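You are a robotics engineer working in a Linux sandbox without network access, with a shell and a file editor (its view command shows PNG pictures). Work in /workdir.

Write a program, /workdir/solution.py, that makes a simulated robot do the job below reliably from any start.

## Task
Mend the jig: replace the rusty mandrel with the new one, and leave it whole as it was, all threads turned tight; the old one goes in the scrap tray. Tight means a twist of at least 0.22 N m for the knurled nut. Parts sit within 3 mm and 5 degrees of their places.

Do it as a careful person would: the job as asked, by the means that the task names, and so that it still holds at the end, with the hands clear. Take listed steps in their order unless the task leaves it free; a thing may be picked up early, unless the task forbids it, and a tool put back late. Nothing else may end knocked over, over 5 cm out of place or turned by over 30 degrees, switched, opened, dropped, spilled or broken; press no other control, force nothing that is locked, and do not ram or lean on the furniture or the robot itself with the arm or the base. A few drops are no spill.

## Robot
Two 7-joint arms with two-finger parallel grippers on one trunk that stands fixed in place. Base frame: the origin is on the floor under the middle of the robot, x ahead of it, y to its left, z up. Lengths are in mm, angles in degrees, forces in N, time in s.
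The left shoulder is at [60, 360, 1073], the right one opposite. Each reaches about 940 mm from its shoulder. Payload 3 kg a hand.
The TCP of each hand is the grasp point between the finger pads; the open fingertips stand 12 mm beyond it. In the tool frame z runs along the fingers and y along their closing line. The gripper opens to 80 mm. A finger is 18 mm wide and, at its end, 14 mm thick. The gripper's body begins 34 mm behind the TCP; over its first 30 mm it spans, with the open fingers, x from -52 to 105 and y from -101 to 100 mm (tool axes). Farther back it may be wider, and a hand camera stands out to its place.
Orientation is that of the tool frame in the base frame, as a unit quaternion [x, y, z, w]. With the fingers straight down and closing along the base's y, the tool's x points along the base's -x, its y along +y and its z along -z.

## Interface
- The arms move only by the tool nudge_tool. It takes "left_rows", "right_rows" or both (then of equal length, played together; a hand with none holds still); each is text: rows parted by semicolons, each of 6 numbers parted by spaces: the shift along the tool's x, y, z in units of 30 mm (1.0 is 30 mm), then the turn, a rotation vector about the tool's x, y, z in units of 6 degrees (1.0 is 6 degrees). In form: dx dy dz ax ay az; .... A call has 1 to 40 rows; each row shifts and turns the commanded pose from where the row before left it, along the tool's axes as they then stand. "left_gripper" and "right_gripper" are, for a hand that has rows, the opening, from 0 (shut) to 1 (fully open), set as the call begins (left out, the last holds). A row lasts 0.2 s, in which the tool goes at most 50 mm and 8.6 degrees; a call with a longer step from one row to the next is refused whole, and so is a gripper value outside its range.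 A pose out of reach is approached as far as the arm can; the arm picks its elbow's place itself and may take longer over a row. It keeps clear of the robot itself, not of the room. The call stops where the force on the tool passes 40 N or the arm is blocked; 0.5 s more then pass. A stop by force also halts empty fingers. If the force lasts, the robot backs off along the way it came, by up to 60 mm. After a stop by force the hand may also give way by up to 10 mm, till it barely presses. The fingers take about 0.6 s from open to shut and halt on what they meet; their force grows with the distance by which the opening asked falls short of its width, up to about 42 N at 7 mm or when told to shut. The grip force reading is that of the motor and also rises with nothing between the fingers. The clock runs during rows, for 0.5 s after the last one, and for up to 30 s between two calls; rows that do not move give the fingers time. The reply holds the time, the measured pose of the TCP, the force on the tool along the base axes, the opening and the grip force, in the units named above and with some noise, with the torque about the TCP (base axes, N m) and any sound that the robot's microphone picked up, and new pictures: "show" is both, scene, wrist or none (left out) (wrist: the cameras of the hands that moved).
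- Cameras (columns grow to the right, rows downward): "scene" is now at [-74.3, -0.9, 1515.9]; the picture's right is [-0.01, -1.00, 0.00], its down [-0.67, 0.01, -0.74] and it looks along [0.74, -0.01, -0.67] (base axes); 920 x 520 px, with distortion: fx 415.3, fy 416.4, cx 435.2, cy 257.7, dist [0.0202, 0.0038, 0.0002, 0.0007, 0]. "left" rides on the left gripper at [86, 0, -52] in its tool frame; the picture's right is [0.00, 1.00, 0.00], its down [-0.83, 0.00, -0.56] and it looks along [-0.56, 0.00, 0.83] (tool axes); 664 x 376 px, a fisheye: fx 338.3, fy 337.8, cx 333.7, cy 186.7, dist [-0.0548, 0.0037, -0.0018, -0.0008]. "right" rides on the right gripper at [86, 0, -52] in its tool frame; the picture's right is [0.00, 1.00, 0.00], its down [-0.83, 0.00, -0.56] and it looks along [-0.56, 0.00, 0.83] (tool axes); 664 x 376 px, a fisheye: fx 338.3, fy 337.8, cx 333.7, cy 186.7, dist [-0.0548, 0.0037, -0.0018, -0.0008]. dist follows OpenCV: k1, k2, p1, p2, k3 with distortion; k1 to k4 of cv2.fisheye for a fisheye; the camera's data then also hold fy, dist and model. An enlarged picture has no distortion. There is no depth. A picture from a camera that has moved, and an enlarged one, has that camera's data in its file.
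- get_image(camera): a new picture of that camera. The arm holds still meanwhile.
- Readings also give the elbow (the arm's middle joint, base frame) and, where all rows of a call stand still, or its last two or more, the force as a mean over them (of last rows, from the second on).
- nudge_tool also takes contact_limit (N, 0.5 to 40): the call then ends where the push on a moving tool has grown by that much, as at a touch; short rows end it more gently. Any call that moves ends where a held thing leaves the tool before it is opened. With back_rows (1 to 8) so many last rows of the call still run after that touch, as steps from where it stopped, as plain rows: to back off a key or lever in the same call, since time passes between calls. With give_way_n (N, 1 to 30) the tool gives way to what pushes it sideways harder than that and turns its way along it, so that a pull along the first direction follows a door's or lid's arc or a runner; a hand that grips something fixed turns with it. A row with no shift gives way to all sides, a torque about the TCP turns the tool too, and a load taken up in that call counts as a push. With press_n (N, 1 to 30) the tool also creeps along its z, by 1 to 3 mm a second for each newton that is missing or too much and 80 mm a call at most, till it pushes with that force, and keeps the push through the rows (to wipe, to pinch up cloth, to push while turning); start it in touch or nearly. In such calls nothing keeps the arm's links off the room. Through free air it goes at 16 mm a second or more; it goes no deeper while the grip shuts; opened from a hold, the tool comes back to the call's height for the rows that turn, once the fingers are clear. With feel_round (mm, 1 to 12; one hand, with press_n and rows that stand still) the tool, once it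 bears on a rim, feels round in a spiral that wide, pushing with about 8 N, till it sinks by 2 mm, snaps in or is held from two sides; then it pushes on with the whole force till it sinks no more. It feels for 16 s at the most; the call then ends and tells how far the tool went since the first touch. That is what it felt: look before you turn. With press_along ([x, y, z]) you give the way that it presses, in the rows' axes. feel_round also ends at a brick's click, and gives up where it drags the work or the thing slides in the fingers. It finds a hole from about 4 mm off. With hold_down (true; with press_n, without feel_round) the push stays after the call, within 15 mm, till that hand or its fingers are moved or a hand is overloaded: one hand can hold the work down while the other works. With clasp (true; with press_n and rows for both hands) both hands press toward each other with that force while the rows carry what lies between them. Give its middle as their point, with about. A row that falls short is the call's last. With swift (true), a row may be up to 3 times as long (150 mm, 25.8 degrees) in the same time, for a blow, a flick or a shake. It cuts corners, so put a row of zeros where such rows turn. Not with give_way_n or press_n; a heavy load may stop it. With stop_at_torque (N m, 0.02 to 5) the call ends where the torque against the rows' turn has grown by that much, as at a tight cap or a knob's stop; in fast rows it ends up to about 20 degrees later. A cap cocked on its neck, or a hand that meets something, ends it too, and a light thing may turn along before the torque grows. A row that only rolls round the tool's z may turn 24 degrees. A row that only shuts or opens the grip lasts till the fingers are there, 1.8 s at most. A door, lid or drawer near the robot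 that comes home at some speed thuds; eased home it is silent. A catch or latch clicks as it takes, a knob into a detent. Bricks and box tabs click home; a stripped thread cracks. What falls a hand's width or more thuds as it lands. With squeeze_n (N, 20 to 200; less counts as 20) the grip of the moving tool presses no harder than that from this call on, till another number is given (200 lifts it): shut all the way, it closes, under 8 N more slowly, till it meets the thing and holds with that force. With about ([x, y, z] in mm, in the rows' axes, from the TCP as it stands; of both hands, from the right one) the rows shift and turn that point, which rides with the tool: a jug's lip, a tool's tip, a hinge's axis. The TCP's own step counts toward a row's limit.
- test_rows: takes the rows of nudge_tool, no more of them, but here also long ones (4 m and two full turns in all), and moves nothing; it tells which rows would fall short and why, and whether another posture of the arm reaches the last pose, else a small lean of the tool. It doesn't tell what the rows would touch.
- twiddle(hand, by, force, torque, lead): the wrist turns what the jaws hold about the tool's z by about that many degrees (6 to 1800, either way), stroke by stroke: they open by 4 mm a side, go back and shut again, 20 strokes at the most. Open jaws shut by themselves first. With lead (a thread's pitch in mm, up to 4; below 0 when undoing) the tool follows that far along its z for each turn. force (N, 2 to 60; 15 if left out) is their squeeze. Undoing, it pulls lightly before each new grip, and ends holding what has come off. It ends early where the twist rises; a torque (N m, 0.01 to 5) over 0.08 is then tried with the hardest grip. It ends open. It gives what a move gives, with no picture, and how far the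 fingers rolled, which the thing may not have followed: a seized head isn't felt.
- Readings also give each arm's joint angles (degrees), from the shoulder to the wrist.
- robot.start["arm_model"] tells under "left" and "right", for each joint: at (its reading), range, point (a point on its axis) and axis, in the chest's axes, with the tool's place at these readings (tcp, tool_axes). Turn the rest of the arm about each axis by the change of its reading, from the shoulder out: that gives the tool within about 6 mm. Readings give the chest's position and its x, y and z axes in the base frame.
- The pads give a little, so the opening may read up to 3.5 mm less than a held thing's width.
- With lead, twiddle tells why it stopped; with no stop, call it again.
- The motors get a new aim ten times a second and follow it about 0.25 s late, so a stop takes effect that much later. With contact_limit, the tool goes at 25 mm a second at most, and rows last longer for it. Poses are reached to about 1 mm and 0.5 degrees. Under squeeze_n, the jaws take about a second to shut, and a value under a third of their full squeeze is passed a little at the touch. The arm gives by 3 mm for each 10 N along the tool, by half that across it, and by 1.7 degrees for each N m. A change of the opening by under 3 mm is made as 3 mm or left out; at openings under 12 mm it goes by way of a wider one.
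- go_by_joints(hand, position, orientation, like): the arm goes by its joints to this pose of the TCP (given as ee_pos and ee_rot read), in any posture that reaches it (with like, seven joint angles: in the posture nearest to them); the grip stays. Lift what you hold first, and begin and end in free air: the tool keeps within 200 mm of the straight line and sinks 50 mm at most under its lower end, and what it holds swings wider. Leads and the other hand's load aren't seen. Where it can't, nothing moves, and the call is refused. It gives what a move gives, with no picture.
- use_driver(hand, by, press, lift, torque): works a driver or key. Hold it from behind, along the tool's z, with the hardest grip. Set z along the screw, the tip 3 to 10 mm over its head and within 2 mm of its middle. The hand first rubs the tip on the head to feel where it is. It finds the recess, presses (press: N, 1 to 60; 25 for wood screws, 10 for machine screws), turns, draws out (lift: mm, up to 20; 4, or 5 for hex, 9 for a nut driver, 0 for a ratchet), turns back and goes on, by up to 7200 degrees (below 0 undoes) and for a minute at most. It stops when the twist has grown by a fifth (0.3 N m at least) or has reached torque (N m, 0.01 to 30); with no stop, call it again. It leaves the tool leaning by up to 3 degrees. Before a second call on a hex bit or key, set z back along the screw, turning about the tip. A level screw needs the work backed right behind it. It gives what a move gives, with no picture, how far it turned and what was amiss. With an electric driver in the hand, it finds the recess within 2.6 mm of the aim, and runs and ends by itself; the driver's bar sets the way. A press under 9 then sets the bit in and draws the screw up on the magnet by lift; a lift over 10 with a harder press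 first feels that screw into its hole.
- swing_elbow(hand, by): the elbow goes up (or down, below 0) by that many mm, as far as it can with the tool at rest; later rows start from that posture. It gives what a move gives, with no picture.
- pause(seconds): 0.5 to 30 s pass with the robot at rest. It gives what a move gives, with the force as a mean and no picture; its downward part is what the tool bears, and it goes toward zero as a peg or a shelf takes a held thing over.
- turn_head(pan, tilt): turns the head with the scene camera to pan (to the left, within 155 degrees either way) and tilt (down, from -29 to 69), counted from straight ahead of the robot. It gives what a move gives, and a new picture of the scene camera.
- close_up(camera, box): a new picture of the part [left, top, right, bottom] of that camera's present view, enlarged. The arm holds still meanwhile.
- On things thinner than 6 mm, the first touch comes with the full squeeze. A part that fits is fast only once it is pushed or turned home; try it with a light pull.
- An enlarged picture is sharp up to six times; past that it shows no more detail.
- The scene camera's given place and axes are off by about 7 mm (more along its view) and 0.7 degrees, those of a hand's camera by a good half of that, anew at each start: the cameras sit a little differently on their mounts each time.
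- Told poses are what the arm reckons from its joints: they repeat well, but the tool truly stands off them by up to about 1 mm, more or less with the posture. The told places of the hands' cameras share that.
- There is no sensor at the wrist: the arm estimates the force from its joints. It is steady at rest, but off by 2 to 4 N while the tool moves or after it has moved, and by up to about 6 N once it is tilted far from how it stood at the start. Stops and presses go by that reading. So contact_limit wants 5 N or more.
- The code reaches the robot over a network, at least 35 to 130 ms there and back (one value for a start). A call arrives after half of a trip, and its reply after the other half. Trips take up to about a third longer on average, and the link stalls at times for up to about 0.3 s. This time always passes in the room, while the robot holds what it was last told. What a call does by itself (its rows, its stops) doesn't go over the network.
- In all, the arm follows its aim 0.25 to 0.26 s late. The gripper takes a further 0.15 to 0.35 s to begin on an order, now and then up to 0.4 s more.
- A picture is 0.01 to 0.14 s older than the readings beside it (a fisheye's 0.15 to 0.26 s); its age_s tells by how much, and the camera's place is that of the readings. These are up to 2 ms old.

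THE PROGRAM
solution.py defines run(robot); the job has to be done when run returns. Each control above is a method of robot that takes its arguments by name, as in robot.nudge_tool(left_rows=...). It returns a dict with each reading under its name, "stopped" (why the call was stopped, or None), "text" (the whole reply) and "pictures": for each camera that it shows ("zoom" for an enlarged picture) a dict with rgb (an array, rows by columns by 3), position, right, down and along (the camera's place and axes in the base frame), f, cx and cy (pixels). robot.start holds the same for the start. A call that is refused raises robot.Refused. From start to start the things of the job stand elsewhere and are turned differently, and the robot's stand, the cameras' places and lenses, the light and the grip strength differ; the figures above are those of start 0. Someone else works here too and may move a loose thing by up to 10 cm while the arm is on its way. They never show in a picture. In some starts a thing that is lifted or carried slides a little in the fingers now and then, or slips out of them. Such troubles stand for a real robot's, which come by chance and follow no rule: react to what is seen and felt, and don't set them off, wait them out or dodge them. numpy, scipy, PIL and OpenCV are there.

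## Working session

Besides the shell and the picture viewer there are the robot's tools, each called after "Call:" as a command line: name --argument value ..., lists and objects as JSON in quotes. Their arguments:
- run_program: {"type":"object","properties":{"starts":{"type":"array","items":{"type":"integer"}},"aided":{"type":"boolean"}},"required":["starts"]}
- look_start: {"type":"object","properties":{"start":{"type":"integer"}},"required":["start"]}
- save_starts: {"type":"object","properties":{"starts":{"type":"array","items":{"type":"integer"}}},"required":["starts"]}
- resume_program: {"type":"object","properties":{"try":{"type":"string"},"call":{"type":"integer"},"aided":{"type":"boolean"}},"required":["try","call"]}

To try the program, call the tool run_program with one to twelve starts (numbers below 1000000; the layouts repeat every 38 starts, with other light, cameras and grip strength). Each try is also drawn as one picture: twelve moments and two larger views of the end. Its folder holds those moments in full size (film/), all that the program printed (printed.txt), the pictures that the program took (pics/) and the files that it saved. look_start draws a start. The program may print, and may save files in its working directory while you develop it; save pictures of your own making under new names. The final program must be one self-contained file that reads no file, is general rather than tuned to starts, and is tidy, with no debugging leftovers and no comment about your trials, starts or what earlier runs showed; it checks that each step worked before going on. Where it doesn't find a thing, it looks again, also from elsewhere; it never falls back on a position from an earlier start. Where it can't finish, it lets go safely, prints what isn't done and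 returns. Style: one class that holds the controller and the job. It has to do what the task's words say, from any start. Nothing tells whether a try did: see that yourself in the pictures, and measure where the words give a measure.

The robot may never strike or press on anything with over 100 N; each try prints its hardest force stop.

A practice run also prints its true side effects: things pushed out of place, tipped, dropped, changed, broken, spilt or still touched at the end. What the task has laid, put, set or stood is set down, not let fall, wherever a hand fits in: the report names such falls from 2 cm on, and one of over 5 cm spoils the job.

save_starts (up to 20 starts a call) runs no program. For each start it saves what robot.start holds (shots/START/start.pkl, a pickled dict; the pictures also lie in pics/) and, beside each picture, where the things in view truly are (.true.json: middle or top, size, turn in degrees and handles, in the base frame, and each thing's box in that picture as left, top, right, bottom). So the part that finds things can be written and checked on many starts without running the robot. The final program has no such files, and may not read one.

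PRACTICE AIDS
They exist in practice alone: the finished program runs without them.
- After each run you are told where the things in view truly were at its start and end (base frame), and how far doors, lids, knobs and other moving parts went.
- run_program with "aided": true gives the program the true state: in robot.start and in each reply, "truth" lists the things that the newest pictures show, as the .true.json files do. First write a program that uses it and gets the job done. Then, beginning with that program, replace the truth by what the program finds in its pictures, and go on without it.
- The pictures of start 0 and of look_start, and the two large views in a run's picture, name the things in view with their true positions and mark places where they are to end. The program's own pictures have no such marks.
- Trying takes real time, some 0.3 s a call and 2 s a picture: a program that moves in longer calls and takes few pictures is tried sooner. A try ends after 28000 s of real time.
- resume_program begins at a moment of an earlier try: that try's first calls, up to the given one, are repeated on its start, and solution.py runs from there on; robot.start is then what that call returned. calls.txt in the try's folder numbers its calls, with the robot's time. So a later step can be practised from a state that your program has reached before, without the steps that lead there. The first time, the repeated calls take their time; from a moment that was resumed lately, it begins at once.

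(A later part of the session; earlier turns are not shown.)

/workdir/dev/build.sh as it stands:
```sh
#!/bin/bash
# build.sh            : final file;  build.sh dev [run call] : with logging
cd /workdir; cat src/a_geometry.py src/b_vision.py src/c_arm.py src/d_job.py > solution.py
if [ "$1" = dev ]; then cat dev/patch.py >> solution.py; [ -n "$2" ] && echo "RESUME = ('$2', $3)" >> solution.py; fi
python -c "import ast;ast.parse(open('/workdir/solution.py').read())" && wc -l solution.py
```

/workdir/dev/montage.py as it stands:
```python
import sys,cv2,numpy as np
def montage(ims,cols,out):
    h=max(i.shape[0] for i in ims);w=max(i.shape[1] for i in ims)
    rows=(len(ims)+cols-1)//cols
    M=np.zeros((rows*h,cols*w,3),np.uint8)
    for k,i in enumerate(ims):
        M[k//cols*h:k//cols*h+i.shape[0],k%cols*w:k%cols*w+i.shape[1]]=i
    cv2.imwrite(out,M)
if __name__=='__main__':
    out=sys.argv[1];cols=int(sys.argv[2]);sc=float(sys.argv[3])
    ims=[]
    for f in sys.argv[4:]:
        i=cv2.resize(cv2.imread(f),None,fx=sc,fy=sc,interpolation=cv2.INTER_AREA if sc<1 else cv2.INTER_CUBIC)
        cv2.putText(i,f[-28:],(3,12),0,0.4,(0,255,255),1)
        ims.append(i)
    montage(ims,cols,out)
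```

View /workdir/dev/m.png

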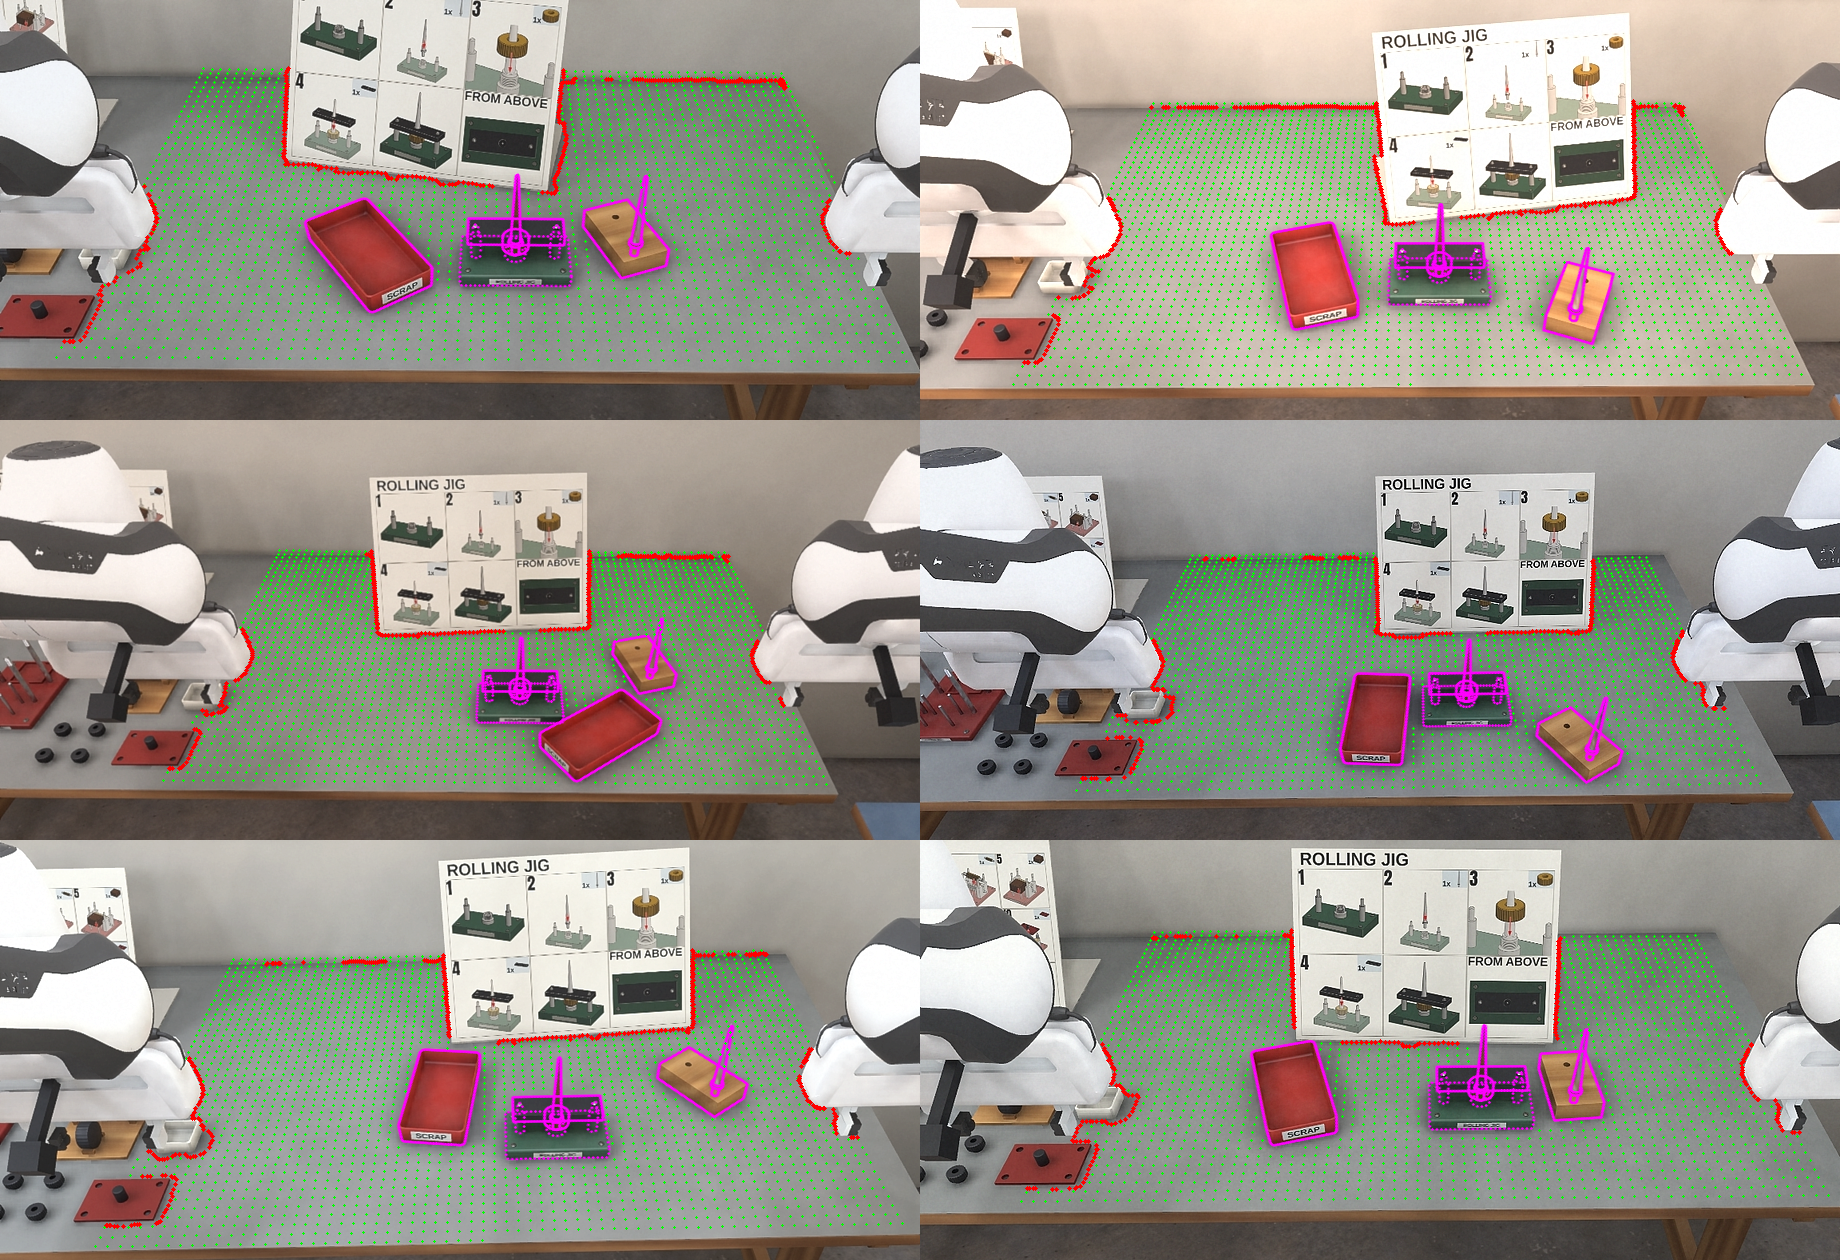

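```bash
cd /workdir && dev/build.sh dev
```

```text
1568 solution.py
```

Call:
run_program --starts '[0,2,16,22]' --aided true

```text
start 0: the program ran to its end; ended at 119 s after 61 calls; force stops 0; side effects: none; picture: runs/024_start0/film.png
truly, at the start (base frame, mm): new mandrel middle [802.0, -197.0, 798.0], turned -68.0 degrees; paper rest middle [785.0, -30.0, 782.0], turned -90.0 degrees; knurled nut middle [785.0, -30.0, 764.0], turned -90.0 degrees; rusty mandrel middle [785.0, -30.0, 810.0], turned -90.0 degrees; scrap tray top [795.0, 173.0, 724.0], turned -55.0 degrees; scrap tray middle [795.0, 173.0, 735.0], turned -55.0 degrees; mandrel holder middle [830.0, -185.0, 735.0], turned -68.0 degrees
truly, at the end (base frame, mm): new mandrel middle [802.0, -197.0, 798.0], turned -68.0 degrees; paper rest middle [785.0, -30.0, 782.0], turned -90.0 degrees; knurled nut middle [785.0, -30.0, 764.0], turned -90.0 degrees; rusty mandrel middle [785.0, -30.0, 810.0], turned -90.0 degrees; scrap tray top [795.0, 173.0, 724.0], turned -55.0 degrees; top plate middle [680.0, 580.0, 732.0], turned -90.0 degrees
20 s: the jig can't be made out from near
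38 s: the jig can't be made out from near
56 s: the jig can't be made out from near
75 s: the jig can't be made out from near
93 s: the jig can't be made out from near
112 s: the jig can't be made out from near
Not done, and what depends on it: find the jig.

start 2: the program ran to its end; ended at 119 s after 61 calls; force stops 0; side effects: none; picture: runs/024_start2/film.png
truly, at the start (base frame, mm): new mandrel middle [655.0, -162.0, 798.0], turned -95.0 degrees; paper rest middle [735.0, -30.0, 782.0], turned -90.0 degrees; knurled nut middle [735.0, -30.0, 764.0], turned -90.0 degrees; rusty mandrel middle [735.0, -30.0, 810.0], turned -90.0 degrees; scrap tray top [767.0, 250.0, 724.0], turned -88.0 degrees; mandrel holder middle [685.0, -165.0, 735.0], turned -95.0 degrees; scrap tray middle [767.0, 250.0, 735.0], turned -88.0 degrees
truly, at the end (base frame, mm): new mandrel middle [655.0, -162.0, 798.0], turned -95.0 degrees; paper rest middle [735.0, -30.0, 782.0], turned -90.0 degrees; knurled nut middle [735.0, -30.0, 764.0], turned -90.0 degrees; rusty mandrel middle [735.0, -30.0, 810.0], turned -90.0 degrees; scrap tray top [767.0, 250.0, 724.0], turned -88.0 degrees; top plate middle [630.0, 580.0, 732.0], turned -90.0 degrees; mandrel holder middle [685.0, -165.0, 735.0], turned -95.0 degrees; catch tray middle [745.0, 535.0, 731.0], turned -90.0 degrees; thumb nut middle [605.0, 687.0, 728.0], turned -90.0 degrees
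19 s: the jig can't be made out from near
38 s: the jig can't be made out from near
56 s: the jig can't be made out from near
74 s: the jig can't be made out from near
92 s: the jig can't be made out from near
111 s: the jig can't be made out from near
Not done, and what depends on it: find the jig.

start 16: the program ran to its end; ended at 58 s after 25 calls; force stops 0; side effects: none; picture: runs/024_start16/film.png
truly, at the start (base frame, mm): new mandrel middle [808.0, -273.0, 798.0], turned -73.0 degrees; paper rest middle [735.0, -30.0, 782.0], turned -90.0 degrees; knurled nut middle [735.0, -30.0, 764.0], turned -90.0 degrees; rusty mandrel middle [735.0, -30.0, 810.0], turned -90.0 degrees; scrap tray top [658.0, -165.0, 724.0], turned -144.0 degrees; scrap tray middle [658.0, -165.0, 735.0], turned -144.0 degrees
truly, at the end (base frame, mm): new mandrel middle [808.0, -273.0, 798.0], turned -73.0 degrees; paper rest middle [735.0, -30.0, 782.0], turned -90.0 degrees; knurled nut middle [735.0, -30.0, 764.0], turned -90.0 degrees; rusty mandrel middle [735.0, -30.0, 810.0], turned -90.0 degrees; scrap tray top [658.0, -165.0, 724.0], turned -144.0 degrees; top plate middle [630.0, 580.0, 732.0], turned -90.0 degrees; scrap tray middle [658.0, -165.0, 735.0], turned -144.0 degrees; catch tray middle [745.0, 535.0, 731.0], turned -90.0 degrees
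34 s: no hand can take the paper rest
37 s: no hand can take the paper rest
41 s: no hand can take the paper rest
44 s: no hand can take the paper rest
47 s: no hand can take the paper rest
50 s: no hand can take the paper rest
Not done, and what depends on it: lay the paper rest aside.

start 22: the program ran to its end; ended at 67 s after 30 calls; force stops 0; side effects: none; picture: runs/024_start22/film.png
truly, at the start (base frame, mm): new mandrel middle [661.0, -192.0, 798.0], turned -122.0 degrees; paper rest middle [785.0, -80.0, 782.0], turned -90.0 degrees; knurled nut middle [785.0, -80.0, 764.0], turned -90.0 degrees; rusty mandrel middle [785.0, -80.0, 810.0], turned -90.0 degrees; scrap tray top [758.0, 209.0, 724.0], turned -77.0 degrees; scrap tray middle [758.0, 209.0, 735.0], turned -77.0 degrees; mandrel holder middle [687.0, -208.0, 735.0], turned -122.0 degrees; top plate middle [680.0, 530.0, 732.0], turned -90.0 degrees; catch tray middle [795.0, 485.0, 731.0], turned -90.0 degrees
truly, at the end (base frame, mm): new mandrel middle [661.0, -192.0, 798.0], turned -122.0 degrees; paper rest middle [785.0, -80.0, 782.0], turned -90.0 degrees; knurled nut middle [785.0, -80.0, 764.0], turned -90.0 degrees; rusty mandrel middle [785.0, -80.0, 810.0], turned -90.0 degrees; scrap tray top [758.0, 209.0, 724.0], turned -77.0 degrees; top plate middle [680.0, 530.0, 732.0], turned -90.0 degrees; mandrel holder middle [687.0, -208.0, 735.0], turned -122.0 degrees; thumb nut middle [655.0, 637.0, 728.0], turned -90.0 degrees
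42 s: no hand can take the paper rest
46 s: no hand can take the paper rest
49 s: no hand can take the paper rest
52 s: no hand can take the paper rest
56 s: no hand can take the paper rest
59 s: no hand can take the paper rest
Not done, and what depends on it: lay the paper rest aside.
```

```bash
cd /workdir; head -22 runs/024_start0/log.txt | cut -c1-230; head -40 runs/024_start22/log.txt | cut -c1-260; ls runs/024_start22; python dev/montage.py dev/m.png 4 0.7 runs/024_start0/v00[5-9].jpg runs/024_start0/v01[0-2].jpg runs/024_start22/v0*.jpg
```

```text
  0    0.0 ===== survey real 0
  2    0.0    nudge l 10  -> [ 450.4  379.9 1020. ] w 80.1 F [ 0.  -1.4 -0.2] q [  3 -24  -6 151  -3  52   0]
  4    2.8    nudge r 9  -> [ 449.5 -380.2 1020. ] w 80.1 F [-0.1 -0.2 -0.3] q [  0 -24  -3 151  -2  52  -2]
  8    6.6    nudge l 16  -> [682.4  39.8 957.2] w 80.1 F [-1.  -1.6 -1.8] q [21 33  8 88 -5 59  3]
  9   15.2    nudge l 1 {'left_gripper': 0.57} -> [682.3  40.  957.1] w 46.0 F [-1.  -1.3 -1.9] q [21 33  8 88 -5 59  3]
 11   17.8 calibrate left 0.75 [ 1.8 -3.4 -0.2] [ 0.  -0.   0.1]
 13   19.6 locate jig FAIL [0.5] 
 13   19.6 TROUBLE the jig can't be made out from near
 13   19.6 ===== recover real 26
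 14   22.9 ===== survey real 28
 16   22.9    nudge l 16  -> [ 449.7  380.  1019.5] w 46.0 F [-0.1 -1.7 -1.3] q [  2 -24  -5 151  -2  52  -1]
 20   28.1    nudge l 16  -> [682.2  39.9 958.1] w 46.0 F [ 0.8  0.3 -1.6] q [20 33  9 88 -6 59  3]
 22   37.8 locate jig FAIL [0.51] 
 22   37.8 TROUBLE the jig can't be made out from near
 22   37.8 ===== recover real 48
 23   41.2 ===== survey real 50
 25   41.2    nudge l 16  -> [ 450.   380.3 1021.8] w 46.0 F [ 1.  -1.5 -0.9] q [  3 -24  -6 151  -3  53  -1]
 29   46.3    nudge l 16  -> [684.8  41.7 959.5] w 46.0 F [ 0.6 -1.7 -1.8] q [21 33  8 88 -5 59  4]
 31   56.2 locate jig FAIL [0.52] 
 31   56.2 TROUBLE the jig can't be made out from near
 31   56.2 ===== recover real 70
 32   59.5 ===== survey real 72
  0    0.0 ===== survey real 0
  2    0.0    nudge l 11  -> [ 449.9  380.1 1019.5] w 80.0 F [-0.1 -0.4  1.6] q [  0 -24  -3 151  -2  52  -2]
  4    2.9    nudge r 11  -> [ 449.9 -379.8 1020.1] w 80.0 F [-1.1  0.3 -0.4] q [  0 -24  -3 151  -2  53  -2]
  8    6.9    nudge l 17  -> [658.5  -5.1 962.4] w 80.0 F [-0.7  0.6  0.2] q [21 33 13 88 -8 60  5]
  9   15.4    nudge l 1 {'left_gripper': 0.57} -> [658.5  -4.9 962.4] w 46.0 F [-0.5  0.7  0.4] q [21 33 13 88 -8 60  5]
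 11   17.7 calibrate left 0.75 [3.4 0.2 5.4] [ 0.1 -0.1 -0.1]
 13   19.4 locate jig OK [0.57] [783.4 -81.  719.4] tilt 0.1 yaw -0.2 moved [22.   0.3] sd [0.2 0.2 0.3 0.1 0.2 0.1] 
 13   19.4 calibrate scene 0.74 [ -4.    4.3 -10.2] [-0.5 -0.4  0. ]
 13   19.4 ===== find_lost real 27
 13   19.4 locate holder OK [0.99, 0.52, 0.49, 0.99, 0.43, 0.42] [ 684.4 -208.3  719.3] tilt 0.2 yaw -32.3 moved  sd [0.7 0.2 0.6 0.2 0.2 0.2] err [-2.6 -0.3 -0.7] true yaw -122.0 tilt 0
 13   19.4 locate tray OK [1.0, 0.33, 0.33, 1.0, 0.3, 0.33] [757.  209.6 719.4] tilt 0.1 yaw 12.4 moved  sd [0.7 0.2 0.6 0.2 0.1 0.1] err [-1.   0.6 -0.6] true yaw -77.0 tilt 0
 13   19.4 locate new OK [0.86, 0.27] [ 658.3 -192.   795.7] tilt 0.6 yaw -32.3 moved  sd [1.2 0.3 1.2 0.2 0.6 3. ] err [-2.7  0.  -2.3] true yaw -122.0 tilt 0
 13   19.4 ===== map_bench real 36
 13   19.4 ===== ['rest']('lay',) real 37
 13   19.4 plan_pick rest (71, 'right', [0], 'z[  0  37 -93] x[  0 -93 -37]', array([  7,  58,  11,  74,  18,  45, -90])) 1.0s
 15   19.4    nudge l 17  -> [ 449.3  380.5 1021.2] w 46.0 F [ 0.4 -1.7  0. ] q [  0 -24  -2 152  -2  53  -2]
 17   33.3    nudge r 23  -> [ 783.7 -173.6  893.1] w 80.0 F [-2.1 -0.4  0.2] q [  4  46   9  79  19  53 -91]
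 18   38.6    nudge r 1 {'right_gripper': 0.57} -> [ 783.6 -173.5  893.2] w 46.0 F [-2.2 -0.3  0.2] q [  4  46   9  79  19  53 -91]
 20   40.9 calibrate right 0.82 [ 1.9  1.1 -0.7] [-0. -0.  0.]
 22   42.5 locate jig OK [0.98] [784.2 -81.2 719.8] tilt 0.3 yaw 0.1 moved [0.9 0.4] sd [0.1 0.2 0.2 0.1 0.1 0.1] 
 22   42.5 locate rest OK [0.91] [784.3 -81.3 781.8] tilt 0.3 yaw -179.9 moved [0.4 0.1] sd [0.  0.3 0.2 0.1 0.3 0.1] err [-0.7 -1.3 -0.2] true yaw -90.0 tilt 0
 22   42.5 plan_pick rest None 0.1s
 22   42.5 plan_pick rest None 0.1s
 22   42.5 TROUBLE no hand can take the paper rest
 22   42.5 ===== recover real 59
 23   46.1 ===== ['rest']('lay',) real 61
 23   46.1 plan_pick rest None 0.2s
 23   46.1 plan_pick rest None 0.2s
 23   46.1 TROUBLE no hand can take the paper rest
 23   46.1 ===== recover real 62
 24   49.2 ===== ['rest']('lay',) real 64
 24   49.2 plan_pick rest None 0.2s
 24   49.2 plan_pick rest None 0.2s
 24   49.2 TROUBLE no hand can take the paper rest
 24   49.2 ===== recover real 64
 25   52.4 ===== ['rest']('lay',) real 66
 25   52.4 plan_pick rest None 0.2s
 25   52.4 plan_pick rest None 0.2s
 25   52.4 TROUBLE no hand can take the paper rest
 25   52.4 ===== recover real 67
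calls.txt
film
film.png
log.txt
pics
printed.txt
s000.pkl
s013.pkl
s023.pkl
s024.pkl
s025.pkl
s026.pkl
s027.pkl
s028.pkl
solution.py
v006.jpg
v006.pkl
v011.jpg
v011.pkl
v013.jpg
v013.pkl
v020.jpg
v020.pkl
v022.jpg
v022.pkl
```

View /workdir/dev/m.png

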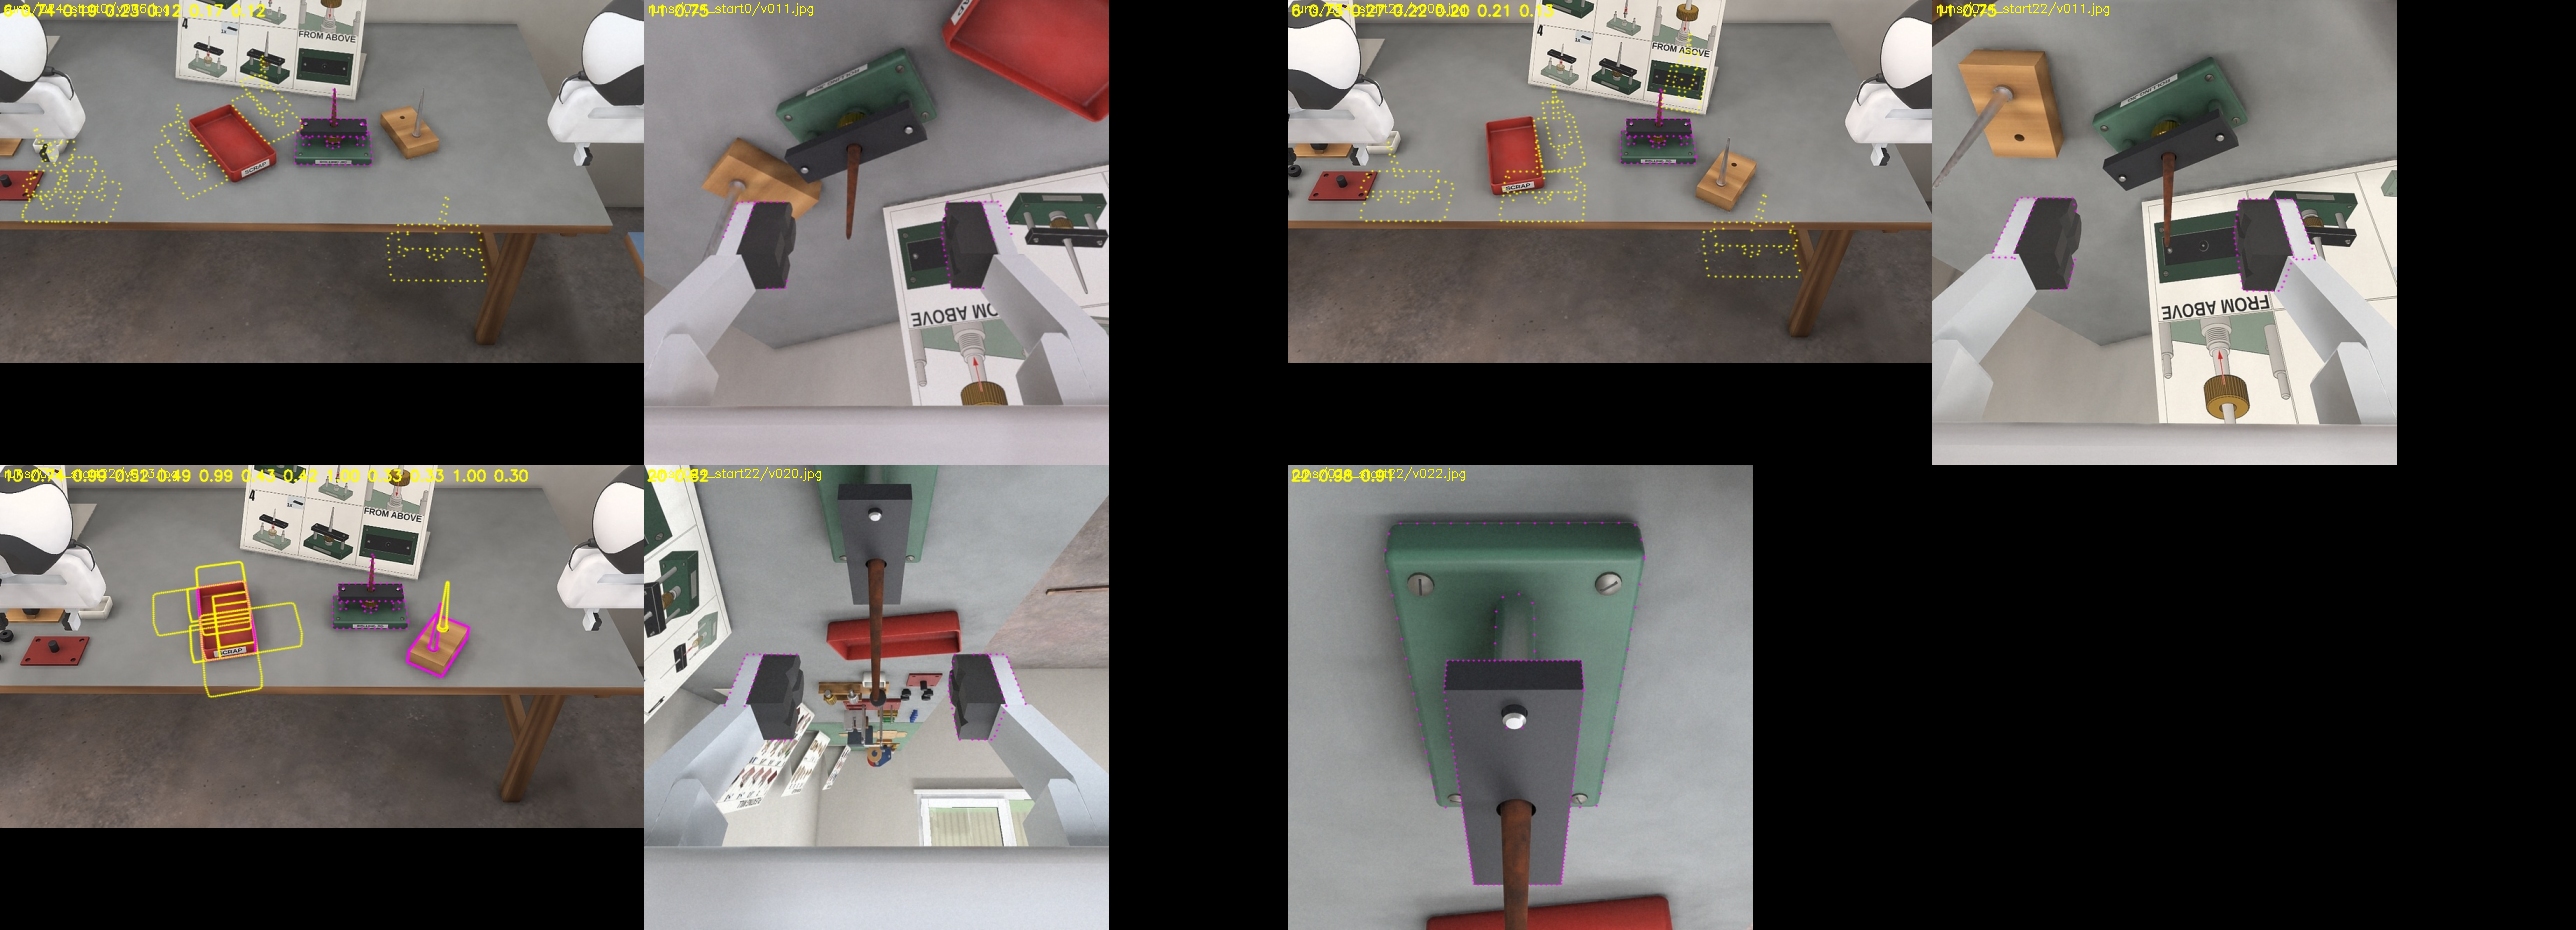

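```bash
cd /workdir; wc -l src/*.py dev/*.py; cat src/a_geometry.py
```

```text
   306 src/a_geometry.py
   244 src/b_vision.py
    86 src/c_arm.py
   824 src/d_job.py
    82 dev/dims.py
    25 dev/dims2.py
    23 dev/dims3.py
    30 dev/dims4.py
    15 dev/dims5.py
    20 dev/dims6.py
    26 dev/dims7.py
    18 dev/e1.py
    28 dev/e10.py
    36 dev/e11.py
    14 dev/e12.py
    25 dev/e13.py
    18 dev/e14.py
    25 dev/e15.py
    24 dev/e16.py
     8 dev/e17.py
    16 dev/e18.py
    23 dev/e2.py
    18 dev/e3.py
    21 dev/e4.py
    28 dev/e5.py
    14 dev/e6.py
    31 dev/e7.py
    24 dev/e8.py
    28 dev/e9.py
    12 dev/edge.py
    12 dev/f1.py
    19 dev/k1.py
    15 dev/k2.py
    18 dev/k3.py
    15 dev/k4.py
    17 dev/k5.py
    14 dev/lay.py
   106 dev/lib.py
    76 dev/mock.py
    16 dev/montage.py
   108 dev/patch.py
    16 dev/s1.py
    21 dev/s2.py
     8 dev/t1.py
     7 dev/v1.py
    17 dev/vt.py
  2577 total
"""Mends the rolling jig: the rusty mandrel goes in the scrap tray, the new one in its place.

Things are found by fitting their outlines to the pictures. Grips, free places on the bench and
ways are chosen with models of the arms and hands. Lengths are in mm and angles in degrees; a
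pose is a 4 x 4 matrix in the base frame.
"""
import functools
import itertools
from collections import Counter, namedtuple

import cv2
import numpy as np
from scipy.ndimage import maximum_filter1d
from scipy.spatial import ConvexHull
from scipy.spatial.transform import Rotation

# ---------------------------------------------------------------------------------- geometry

X, Y, Z = np.eye(3)


def unit(vector):
    return np.asarray(vector, float) / np.linalg.norm(vector)


def turn(vector):
    """The rotation matrix of a rotation vector."""
    return cv2.Rodrigues(np.radians(np.asarray(vector, float)))[0]


def turn_vector(rotation):
    return Rotation.from_matrix(rotation).as_rotvec(degrees=True)


def pose(position=(0, 0, 0), rotation=np.eye(3)):
    result = np.eye(4)
    result[:3, :3], result[:3, 3] = rotation, position
    return result


def turned(vector):
    return pose(rotation=turn(vector))


def apply(place, points):
    return np.asarray(points, float) @ place[:3, :3].T + place[:3, 3]


def shifted(place, shift, by=(0, 0, 0)):
    """The pose, shifted and turned about its own origin, both along the base axes."""
    return pose(place[:3, 3] + shift, turn(by) @ place[:3, :3])


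def offset(start, end):
    """The shift and the turn that lead from one pose to another."""
    return end[:3, 3] - start[:3, 3], turn_vector(end[:3, :3] @ start[:3, :3].T)


def apart(start, end):
    """The distance and the angle between two poses."""
    return np.linalg.norm(offset(start, end), axis=1)


def nearest(places, place):
    return min(places, key=lambda other: apart(place, other)[1])


def heading(azimuth):
    return turn(azimuth * Z) @ X


def level(place):
    """The pose without its tilt."""
    return pose(place[:3, 3], turn(np.degrees(np.arctan2(place[1, 0], place[0, 0])) * Z))


def pointing(azimuth, dip):
    """Tool axes with the fingers dipped along a heading and the camera on top or ahead."""
    return turn(azimuth * Z) @ turn(dip * Y) @ np.column_stack([Z, -Y, X])


def line(start, end, mm, degrees=8.0):
    """Poses that lead evenly from one pose to another, without the first."""
    shift, by = offset(start, end)
    count = int(np.ceil(max(np.linalg.norm(shift) / mm, np.linalg.norm(by) / degrees, 1)))
    return [shifted(start, shift * k / count, by * k / count) for k in range(1, count + 1)]


def through(corners, mm, degrees=8.0):
    return [place for a, b in zip(corners, corners[1:]) for place in line(a, b, mm, degrees)]


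def rows_of(way):
    """The text of the rows that lead from the first pose through the others."""
    steps = [np.linalg.inv(a) @ b for a, b in zip(way, way[1:])]
    rows = [np.r_[step[:3, 3] / 30, turn_vector(step[:3, :3]) / 6] for step in steps]
    return ";".join(" ".join(f"{value:.5f}" for value in row) for row in rows)


def doubt_of(mm, height, tilt, yaw):
    """The covariance of a shift and a turn."""
    return np.diag(np.square([mm, mm, height, tilt, tilt, yaw]))


# ------------------------------------------------------------------------------------ shapes

# A shape is a list of convex pieces. A hue weighs log RGB so that the piece stands out;
# steel has none, and any edge counts for it.
Piece = namedtuple("Piece", "points planes hue")
GREEN, RED, RUST = (-1.6, 1.6, 0), (1, -1, 0), (1.6, -1.6, 0)
WOOD, BRASS, STEEL = (1.2, 0, -1.2), (0.4, 0.4, -0.8), (0, 0, 0)
BLACK, WHITE = (-0.4, -0.4, -0.4), (0.4, 0.4, 0.4)


def piece(hue, points):
    points = np.unique(np.round(points, 4), axis=0)
    return Piece(points, np.unique(ConvexHull(points).equations.round(5), axis=0), hue)


def box(hue, x, y, z):
    return piece(hue, list(itertools.product(x, y, z)))


def lathe(hue, *profile, y=0.0):
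    """A round piece about z, from pairs of height and radius."""
    ring = np.array([heading(azimuth) for azimuth in range(0, 360, 12)])
    return piece(hue, np.vstack([ring * radius + (0, y, z) for z, radius in profile]))


def slab(hue, length, width, corner, *profile):
    """A block with round corners, from pairs of height and how far its side stands back there."""
    points = []
    for quarter, signs in enumerate([(1, 1, 0), (-1, 1, 0), (-1, -1, 0), (1, -1, 0)]):
        centre = np.multiply(signs, (length / 2 - corner, width / 2 - corner, 0))
        points += [centre + (corner - back) * heading(90 * quarter + azimuth) + z * Z
                   for azimuth in (0, 30, 60, 90) for z, back in profile]
    return piece(hue, points)


def placed(shape, place):
    """The pieces of a shape, moved to a pose."""
    back = np.linalg.inv(place)
    return [Piece(apply(place, part.points), part.planes @ back, part.hue) for part in shape]


def skin(shape):
    """Points all over a shape's surface, at most 6 mm apart."""
    points = []
    for part in shape:
        limits = zip(part.points.min(axis=0), part.points.max(axis=0))
        ticks = [np.linspace(a, b, 2 * int(np.ceil((b - a) / 12)) + 1) for a, b in limits]
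        grid = np.stack(np.meshgrid(*ticks), -1).reshape(-1, 3)
        depth = (grid @ part.planes[:, :3].T + part.planes[:, 3]).max(axis=1)
        points += [grid[(depth < 0.5) & (depth > -4)], part.points[::3]]
    return np.vstack(points)


def lowest(shape, places):
    """The height of a shape's lowest point at one pose or at many."""
    points = np.vstack([part.points for part in shape])
    return (places[..., 2, :3] @ points.T).min(axis=-1) + places[..., 2, 3]


def gap(shape, place, points):
    """How far the points stay from a shape at a pose, counted up to 30."""
    local, least = apply(np.linalg.inv(place), points), 30.0

    def within(corners):
        inside = (local > corners.min(axis=0) - least) & (local < corners.max(axis=0) + least)
        return local[inside.all(axis=1)]

    local = within(np.vstack([part.points for part in shape]))
    for part in shape:
        depths = within(part.points) @ part.planes[:, :3].T + part.planes[:, 3]
        least = depths.max(axis=1).min(initial=least)
    return least


def mandrel(hue):
    taper = zip(np.linspace(-43.7, 63.2, 7), np.linspace(6.8, 1.8, 7))
    return [lathe(hue, *taper, (66, 1.1)), lathe(hue, (-48, 9), (-43.7, 9)),
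            lathe(hue, (-66, 5), (-48, 5))]


PALM = piece(WHITE, [(side * x, y, z) for side in (1, -1) for y in (-102, 102)
                     for x, z in ((22, -34), (32, -55), (32, -103))])


def fingers(width, sides):
    """The slanted parts of the fingers, between the pads and the gripper's body."""
    return [piece(WHITE, [(x, side * (width / 2 + y), z) for x in sides
                          for y, z in ((7, -6), (17, -6), (14, -34), (31, -34))])
            for side in (1, -1)]


@functools.cache
def hand_shape(width):
    """The pads, then the fingers, the gripper's body, the wrist and the camera on its stalk."""
    cube = [box(BLACK, *[(-13.7, 13.7)] * 3)]
    return [*[box(BLACK, (-9, 9), side * (width / 2 + np.array([0, 14])), (-7, 12))
              for side in (1, -1)],
            *fingers(width, (-10, 10)), PALM, box(BLACK, (-52, -30), (-18, 18), (-68, -34)),
            lathe(WHITE, (-230, 50), (-103, 50)),
            piece(BLACK, [(x, y, z + dz) for x, z in ((25, -97), (78, -62))
                          for y in (-10, 10) for dz in (-12, 12)]),
            *placed(cube, pose((86, 0, -52), turn(-34 * Y)))]


def swept_hand(width):
    """The room that a hand needs to come or leave along its fingers."""
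    return [part for back in (0, 0.5, 1)
            for part in placed(hand_shape(width), pose(-back * STANDOFF * Z))]


def pad_marks(width):
    """The dark pads and their white shells, in the tool frame."""
    return [box(hue, x, side * (width / 2 + np.array(y)), (-6.3, 9.6)) for side in (1, -1)
            for hue, x, y in [(BLACK, (-7, 9.3), (-0.2, 9.5)), (WHITE, (8.3, 9.3), (9.5, 14.5))]]


def finger_cover(width, thickness):
    """What the fingers hide, with the pads counted up to that thickness."""
    return [box(BLACK, (-12, 11), side * (width / 2 + np.array([-1.5, thickness])), (-6, 11))
            for side in (1, -1)] + fingers(width, (-12, 11)) + [PALM]


# The jig, the holder and the tray have their origins on the bench, the parts in their middles.
# The jig's x points away from the robot and its y along the row of posts.
SHAPES = {
    "jig": [slab(GREEN, 84.3, 150, 3.7, (0, 3.6), (1, 1), (3.6, 0), (16.4, 0), (19, 1), (20, 3.6)),
            lathe(STEEL, (20, 14), (29.5, 14)), lathe(STEEL, (29.5, 9.9), (42.2, 9.9)),
            *[lathe(STEEL, (20, 6.5), (56, 6.5), y=y) for y in (-54, 54)],
            *[lathe(STEEL, (56, 3.45), (71, 3.45), (72, 2.45), y=y) for y in (-54, 54)]],
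    "holder": [box(WOOD, (-60, 60), (-35, 35), (0, 30))],
    "tray": [slab(RED, 190.3, 100.3, 8.2, (0, 2), (28, 0))],
    "rest": [box(BLACK, (-20, 20), (-64, 64), (-6, 6))],
    "nut": [lathe(BRASS, (-8, 17.7), (8, 17.7))],
    "old": mandrel(RUST),
    "new": mandrel(STEEL),
    "scrap": mandrel(tuple(-np.array(RUST))),
}
SKINS = {name: skin(shape) for name, shape in SHAPES.items()}
SKINS["tray"] = SKINS["tray"][(np.abs(SKINS["tray"]) > (88, 44, 99)).any(axis=1)
                              | (SKINS["tray"][:, 2] < 1)]
NAMES = {"jig": "jig", "holder": "mandrel holder", "tray": "scrap tray", "rest": "paper rest",
         "nut": "knurled nut", "old": "rusty mandrel", "new": "new mandrel"}
BENCH_HEIGHT = 720
STANDOFF = 45
WORKING_ROOM = [box(STEEL, (-130, 50), (-70, 70), (0, 300))]
HOLDER_SEATS = [pose((x, 0, 78)) for x in (-30, 30)]
TRAY_FLOOR = 4
THREAD_LENGTH = 6

LYING = pose(6 * Z, turn(93.85 * Y))
STANCES = {"jig": [pose()], "holder": [pose()], "tray": [pose()], "rest": [pose(6 * Z)],
           "nut": [pose(8 * Z), pose(17.7 * Z, turn(90 * Y))],
           "old": [LYING, pose(66 * Z)], "new": [LYING, pose(66 * Z)]}


def yaws_of(name, stance):
    """The turns in which to search for a thing in a stance."""
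    if name not in ("nut", "old", "new"):
        return range(-90, 90, 5)
    return range(0, 360, 5) if abs(stance[2, 2]) < 0.5 else [0]


def grip_at(point, azimuth, dip):
    """The tool's pose with the middle of the pads at a point."""
    return pose(point, pointing(azimuth, dip)) @ pose(-3 * Z)


# seat: the height of the part's middle in the jig. widths: what the fingers read on it.
# laid: its pose as it is set on the bench. grips: poses of the tool in its frame, the best first.
Part = namedtuple("Part", "seat opening widths laid grips")
MANDREL = Part(90, 30, (2.5, 15), LYING,
               [grip_at((0, 0, 8), 0, 20), grip_at((0, 0, 8), 0, 0), grip_at((0, 0, -18), 0, 6),
                grip_at((0, 0, -18), 0, -4) @ turned(180 * Z)])
PARTS = {
    "rest": Part(62, 60, (35, 43), pose(6 * Z),
                 [grip_at((0, 47, 6.7), 90, 112), grip_at((0, 0, 5), 90, 90),
                  grip_at((0, 45, 5), 90, 90)]),
    "nut": Part(44, 43, (30, 38), pose(15 * Z, turn(25 * Y)),
                [grip_at((-2, 0, 3), 0, 20), grip_at((-1, 0, 7), 0, 46)]),
    "old": MANDREL,
    "new": MANDREL,
}


def alike(name, place):
    """The poses in which a thing looks the same. A round part that lies has its x downward."""
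    if name not in ("nut", "old", "new"):
        turns = (0 * Z, 180 * Z, 180 * Y, 180 * X)[:4 if name == "rest" else 2]
        return [place @ turned(by) for by in turns]
    axis = place[:3, 2]
    across = unit(np.cross(axis, X if abs(axis[2]) > 0.8 else -Z))
    frame = pose(place[:3, 3], np.column_stack([np.cross(across, axis), across, axis]))
    return [frame @ turned(roll * Z) for roll in range(0, 360, 5)]


def over_ground(name, places, grip):
    """The tool's poses for a grip, raised where the fingertips would come lower than the part."""
    tools = places @ grip
    depths = lowest(SHAPES[name], places) - lowest(hand_shape(PARTS[name].opening)[:2], tools)
    lifts = np.maximum(0, depths + 1.2)
    tools[..., 2, 3] += lifts
    return tools, lifts
```

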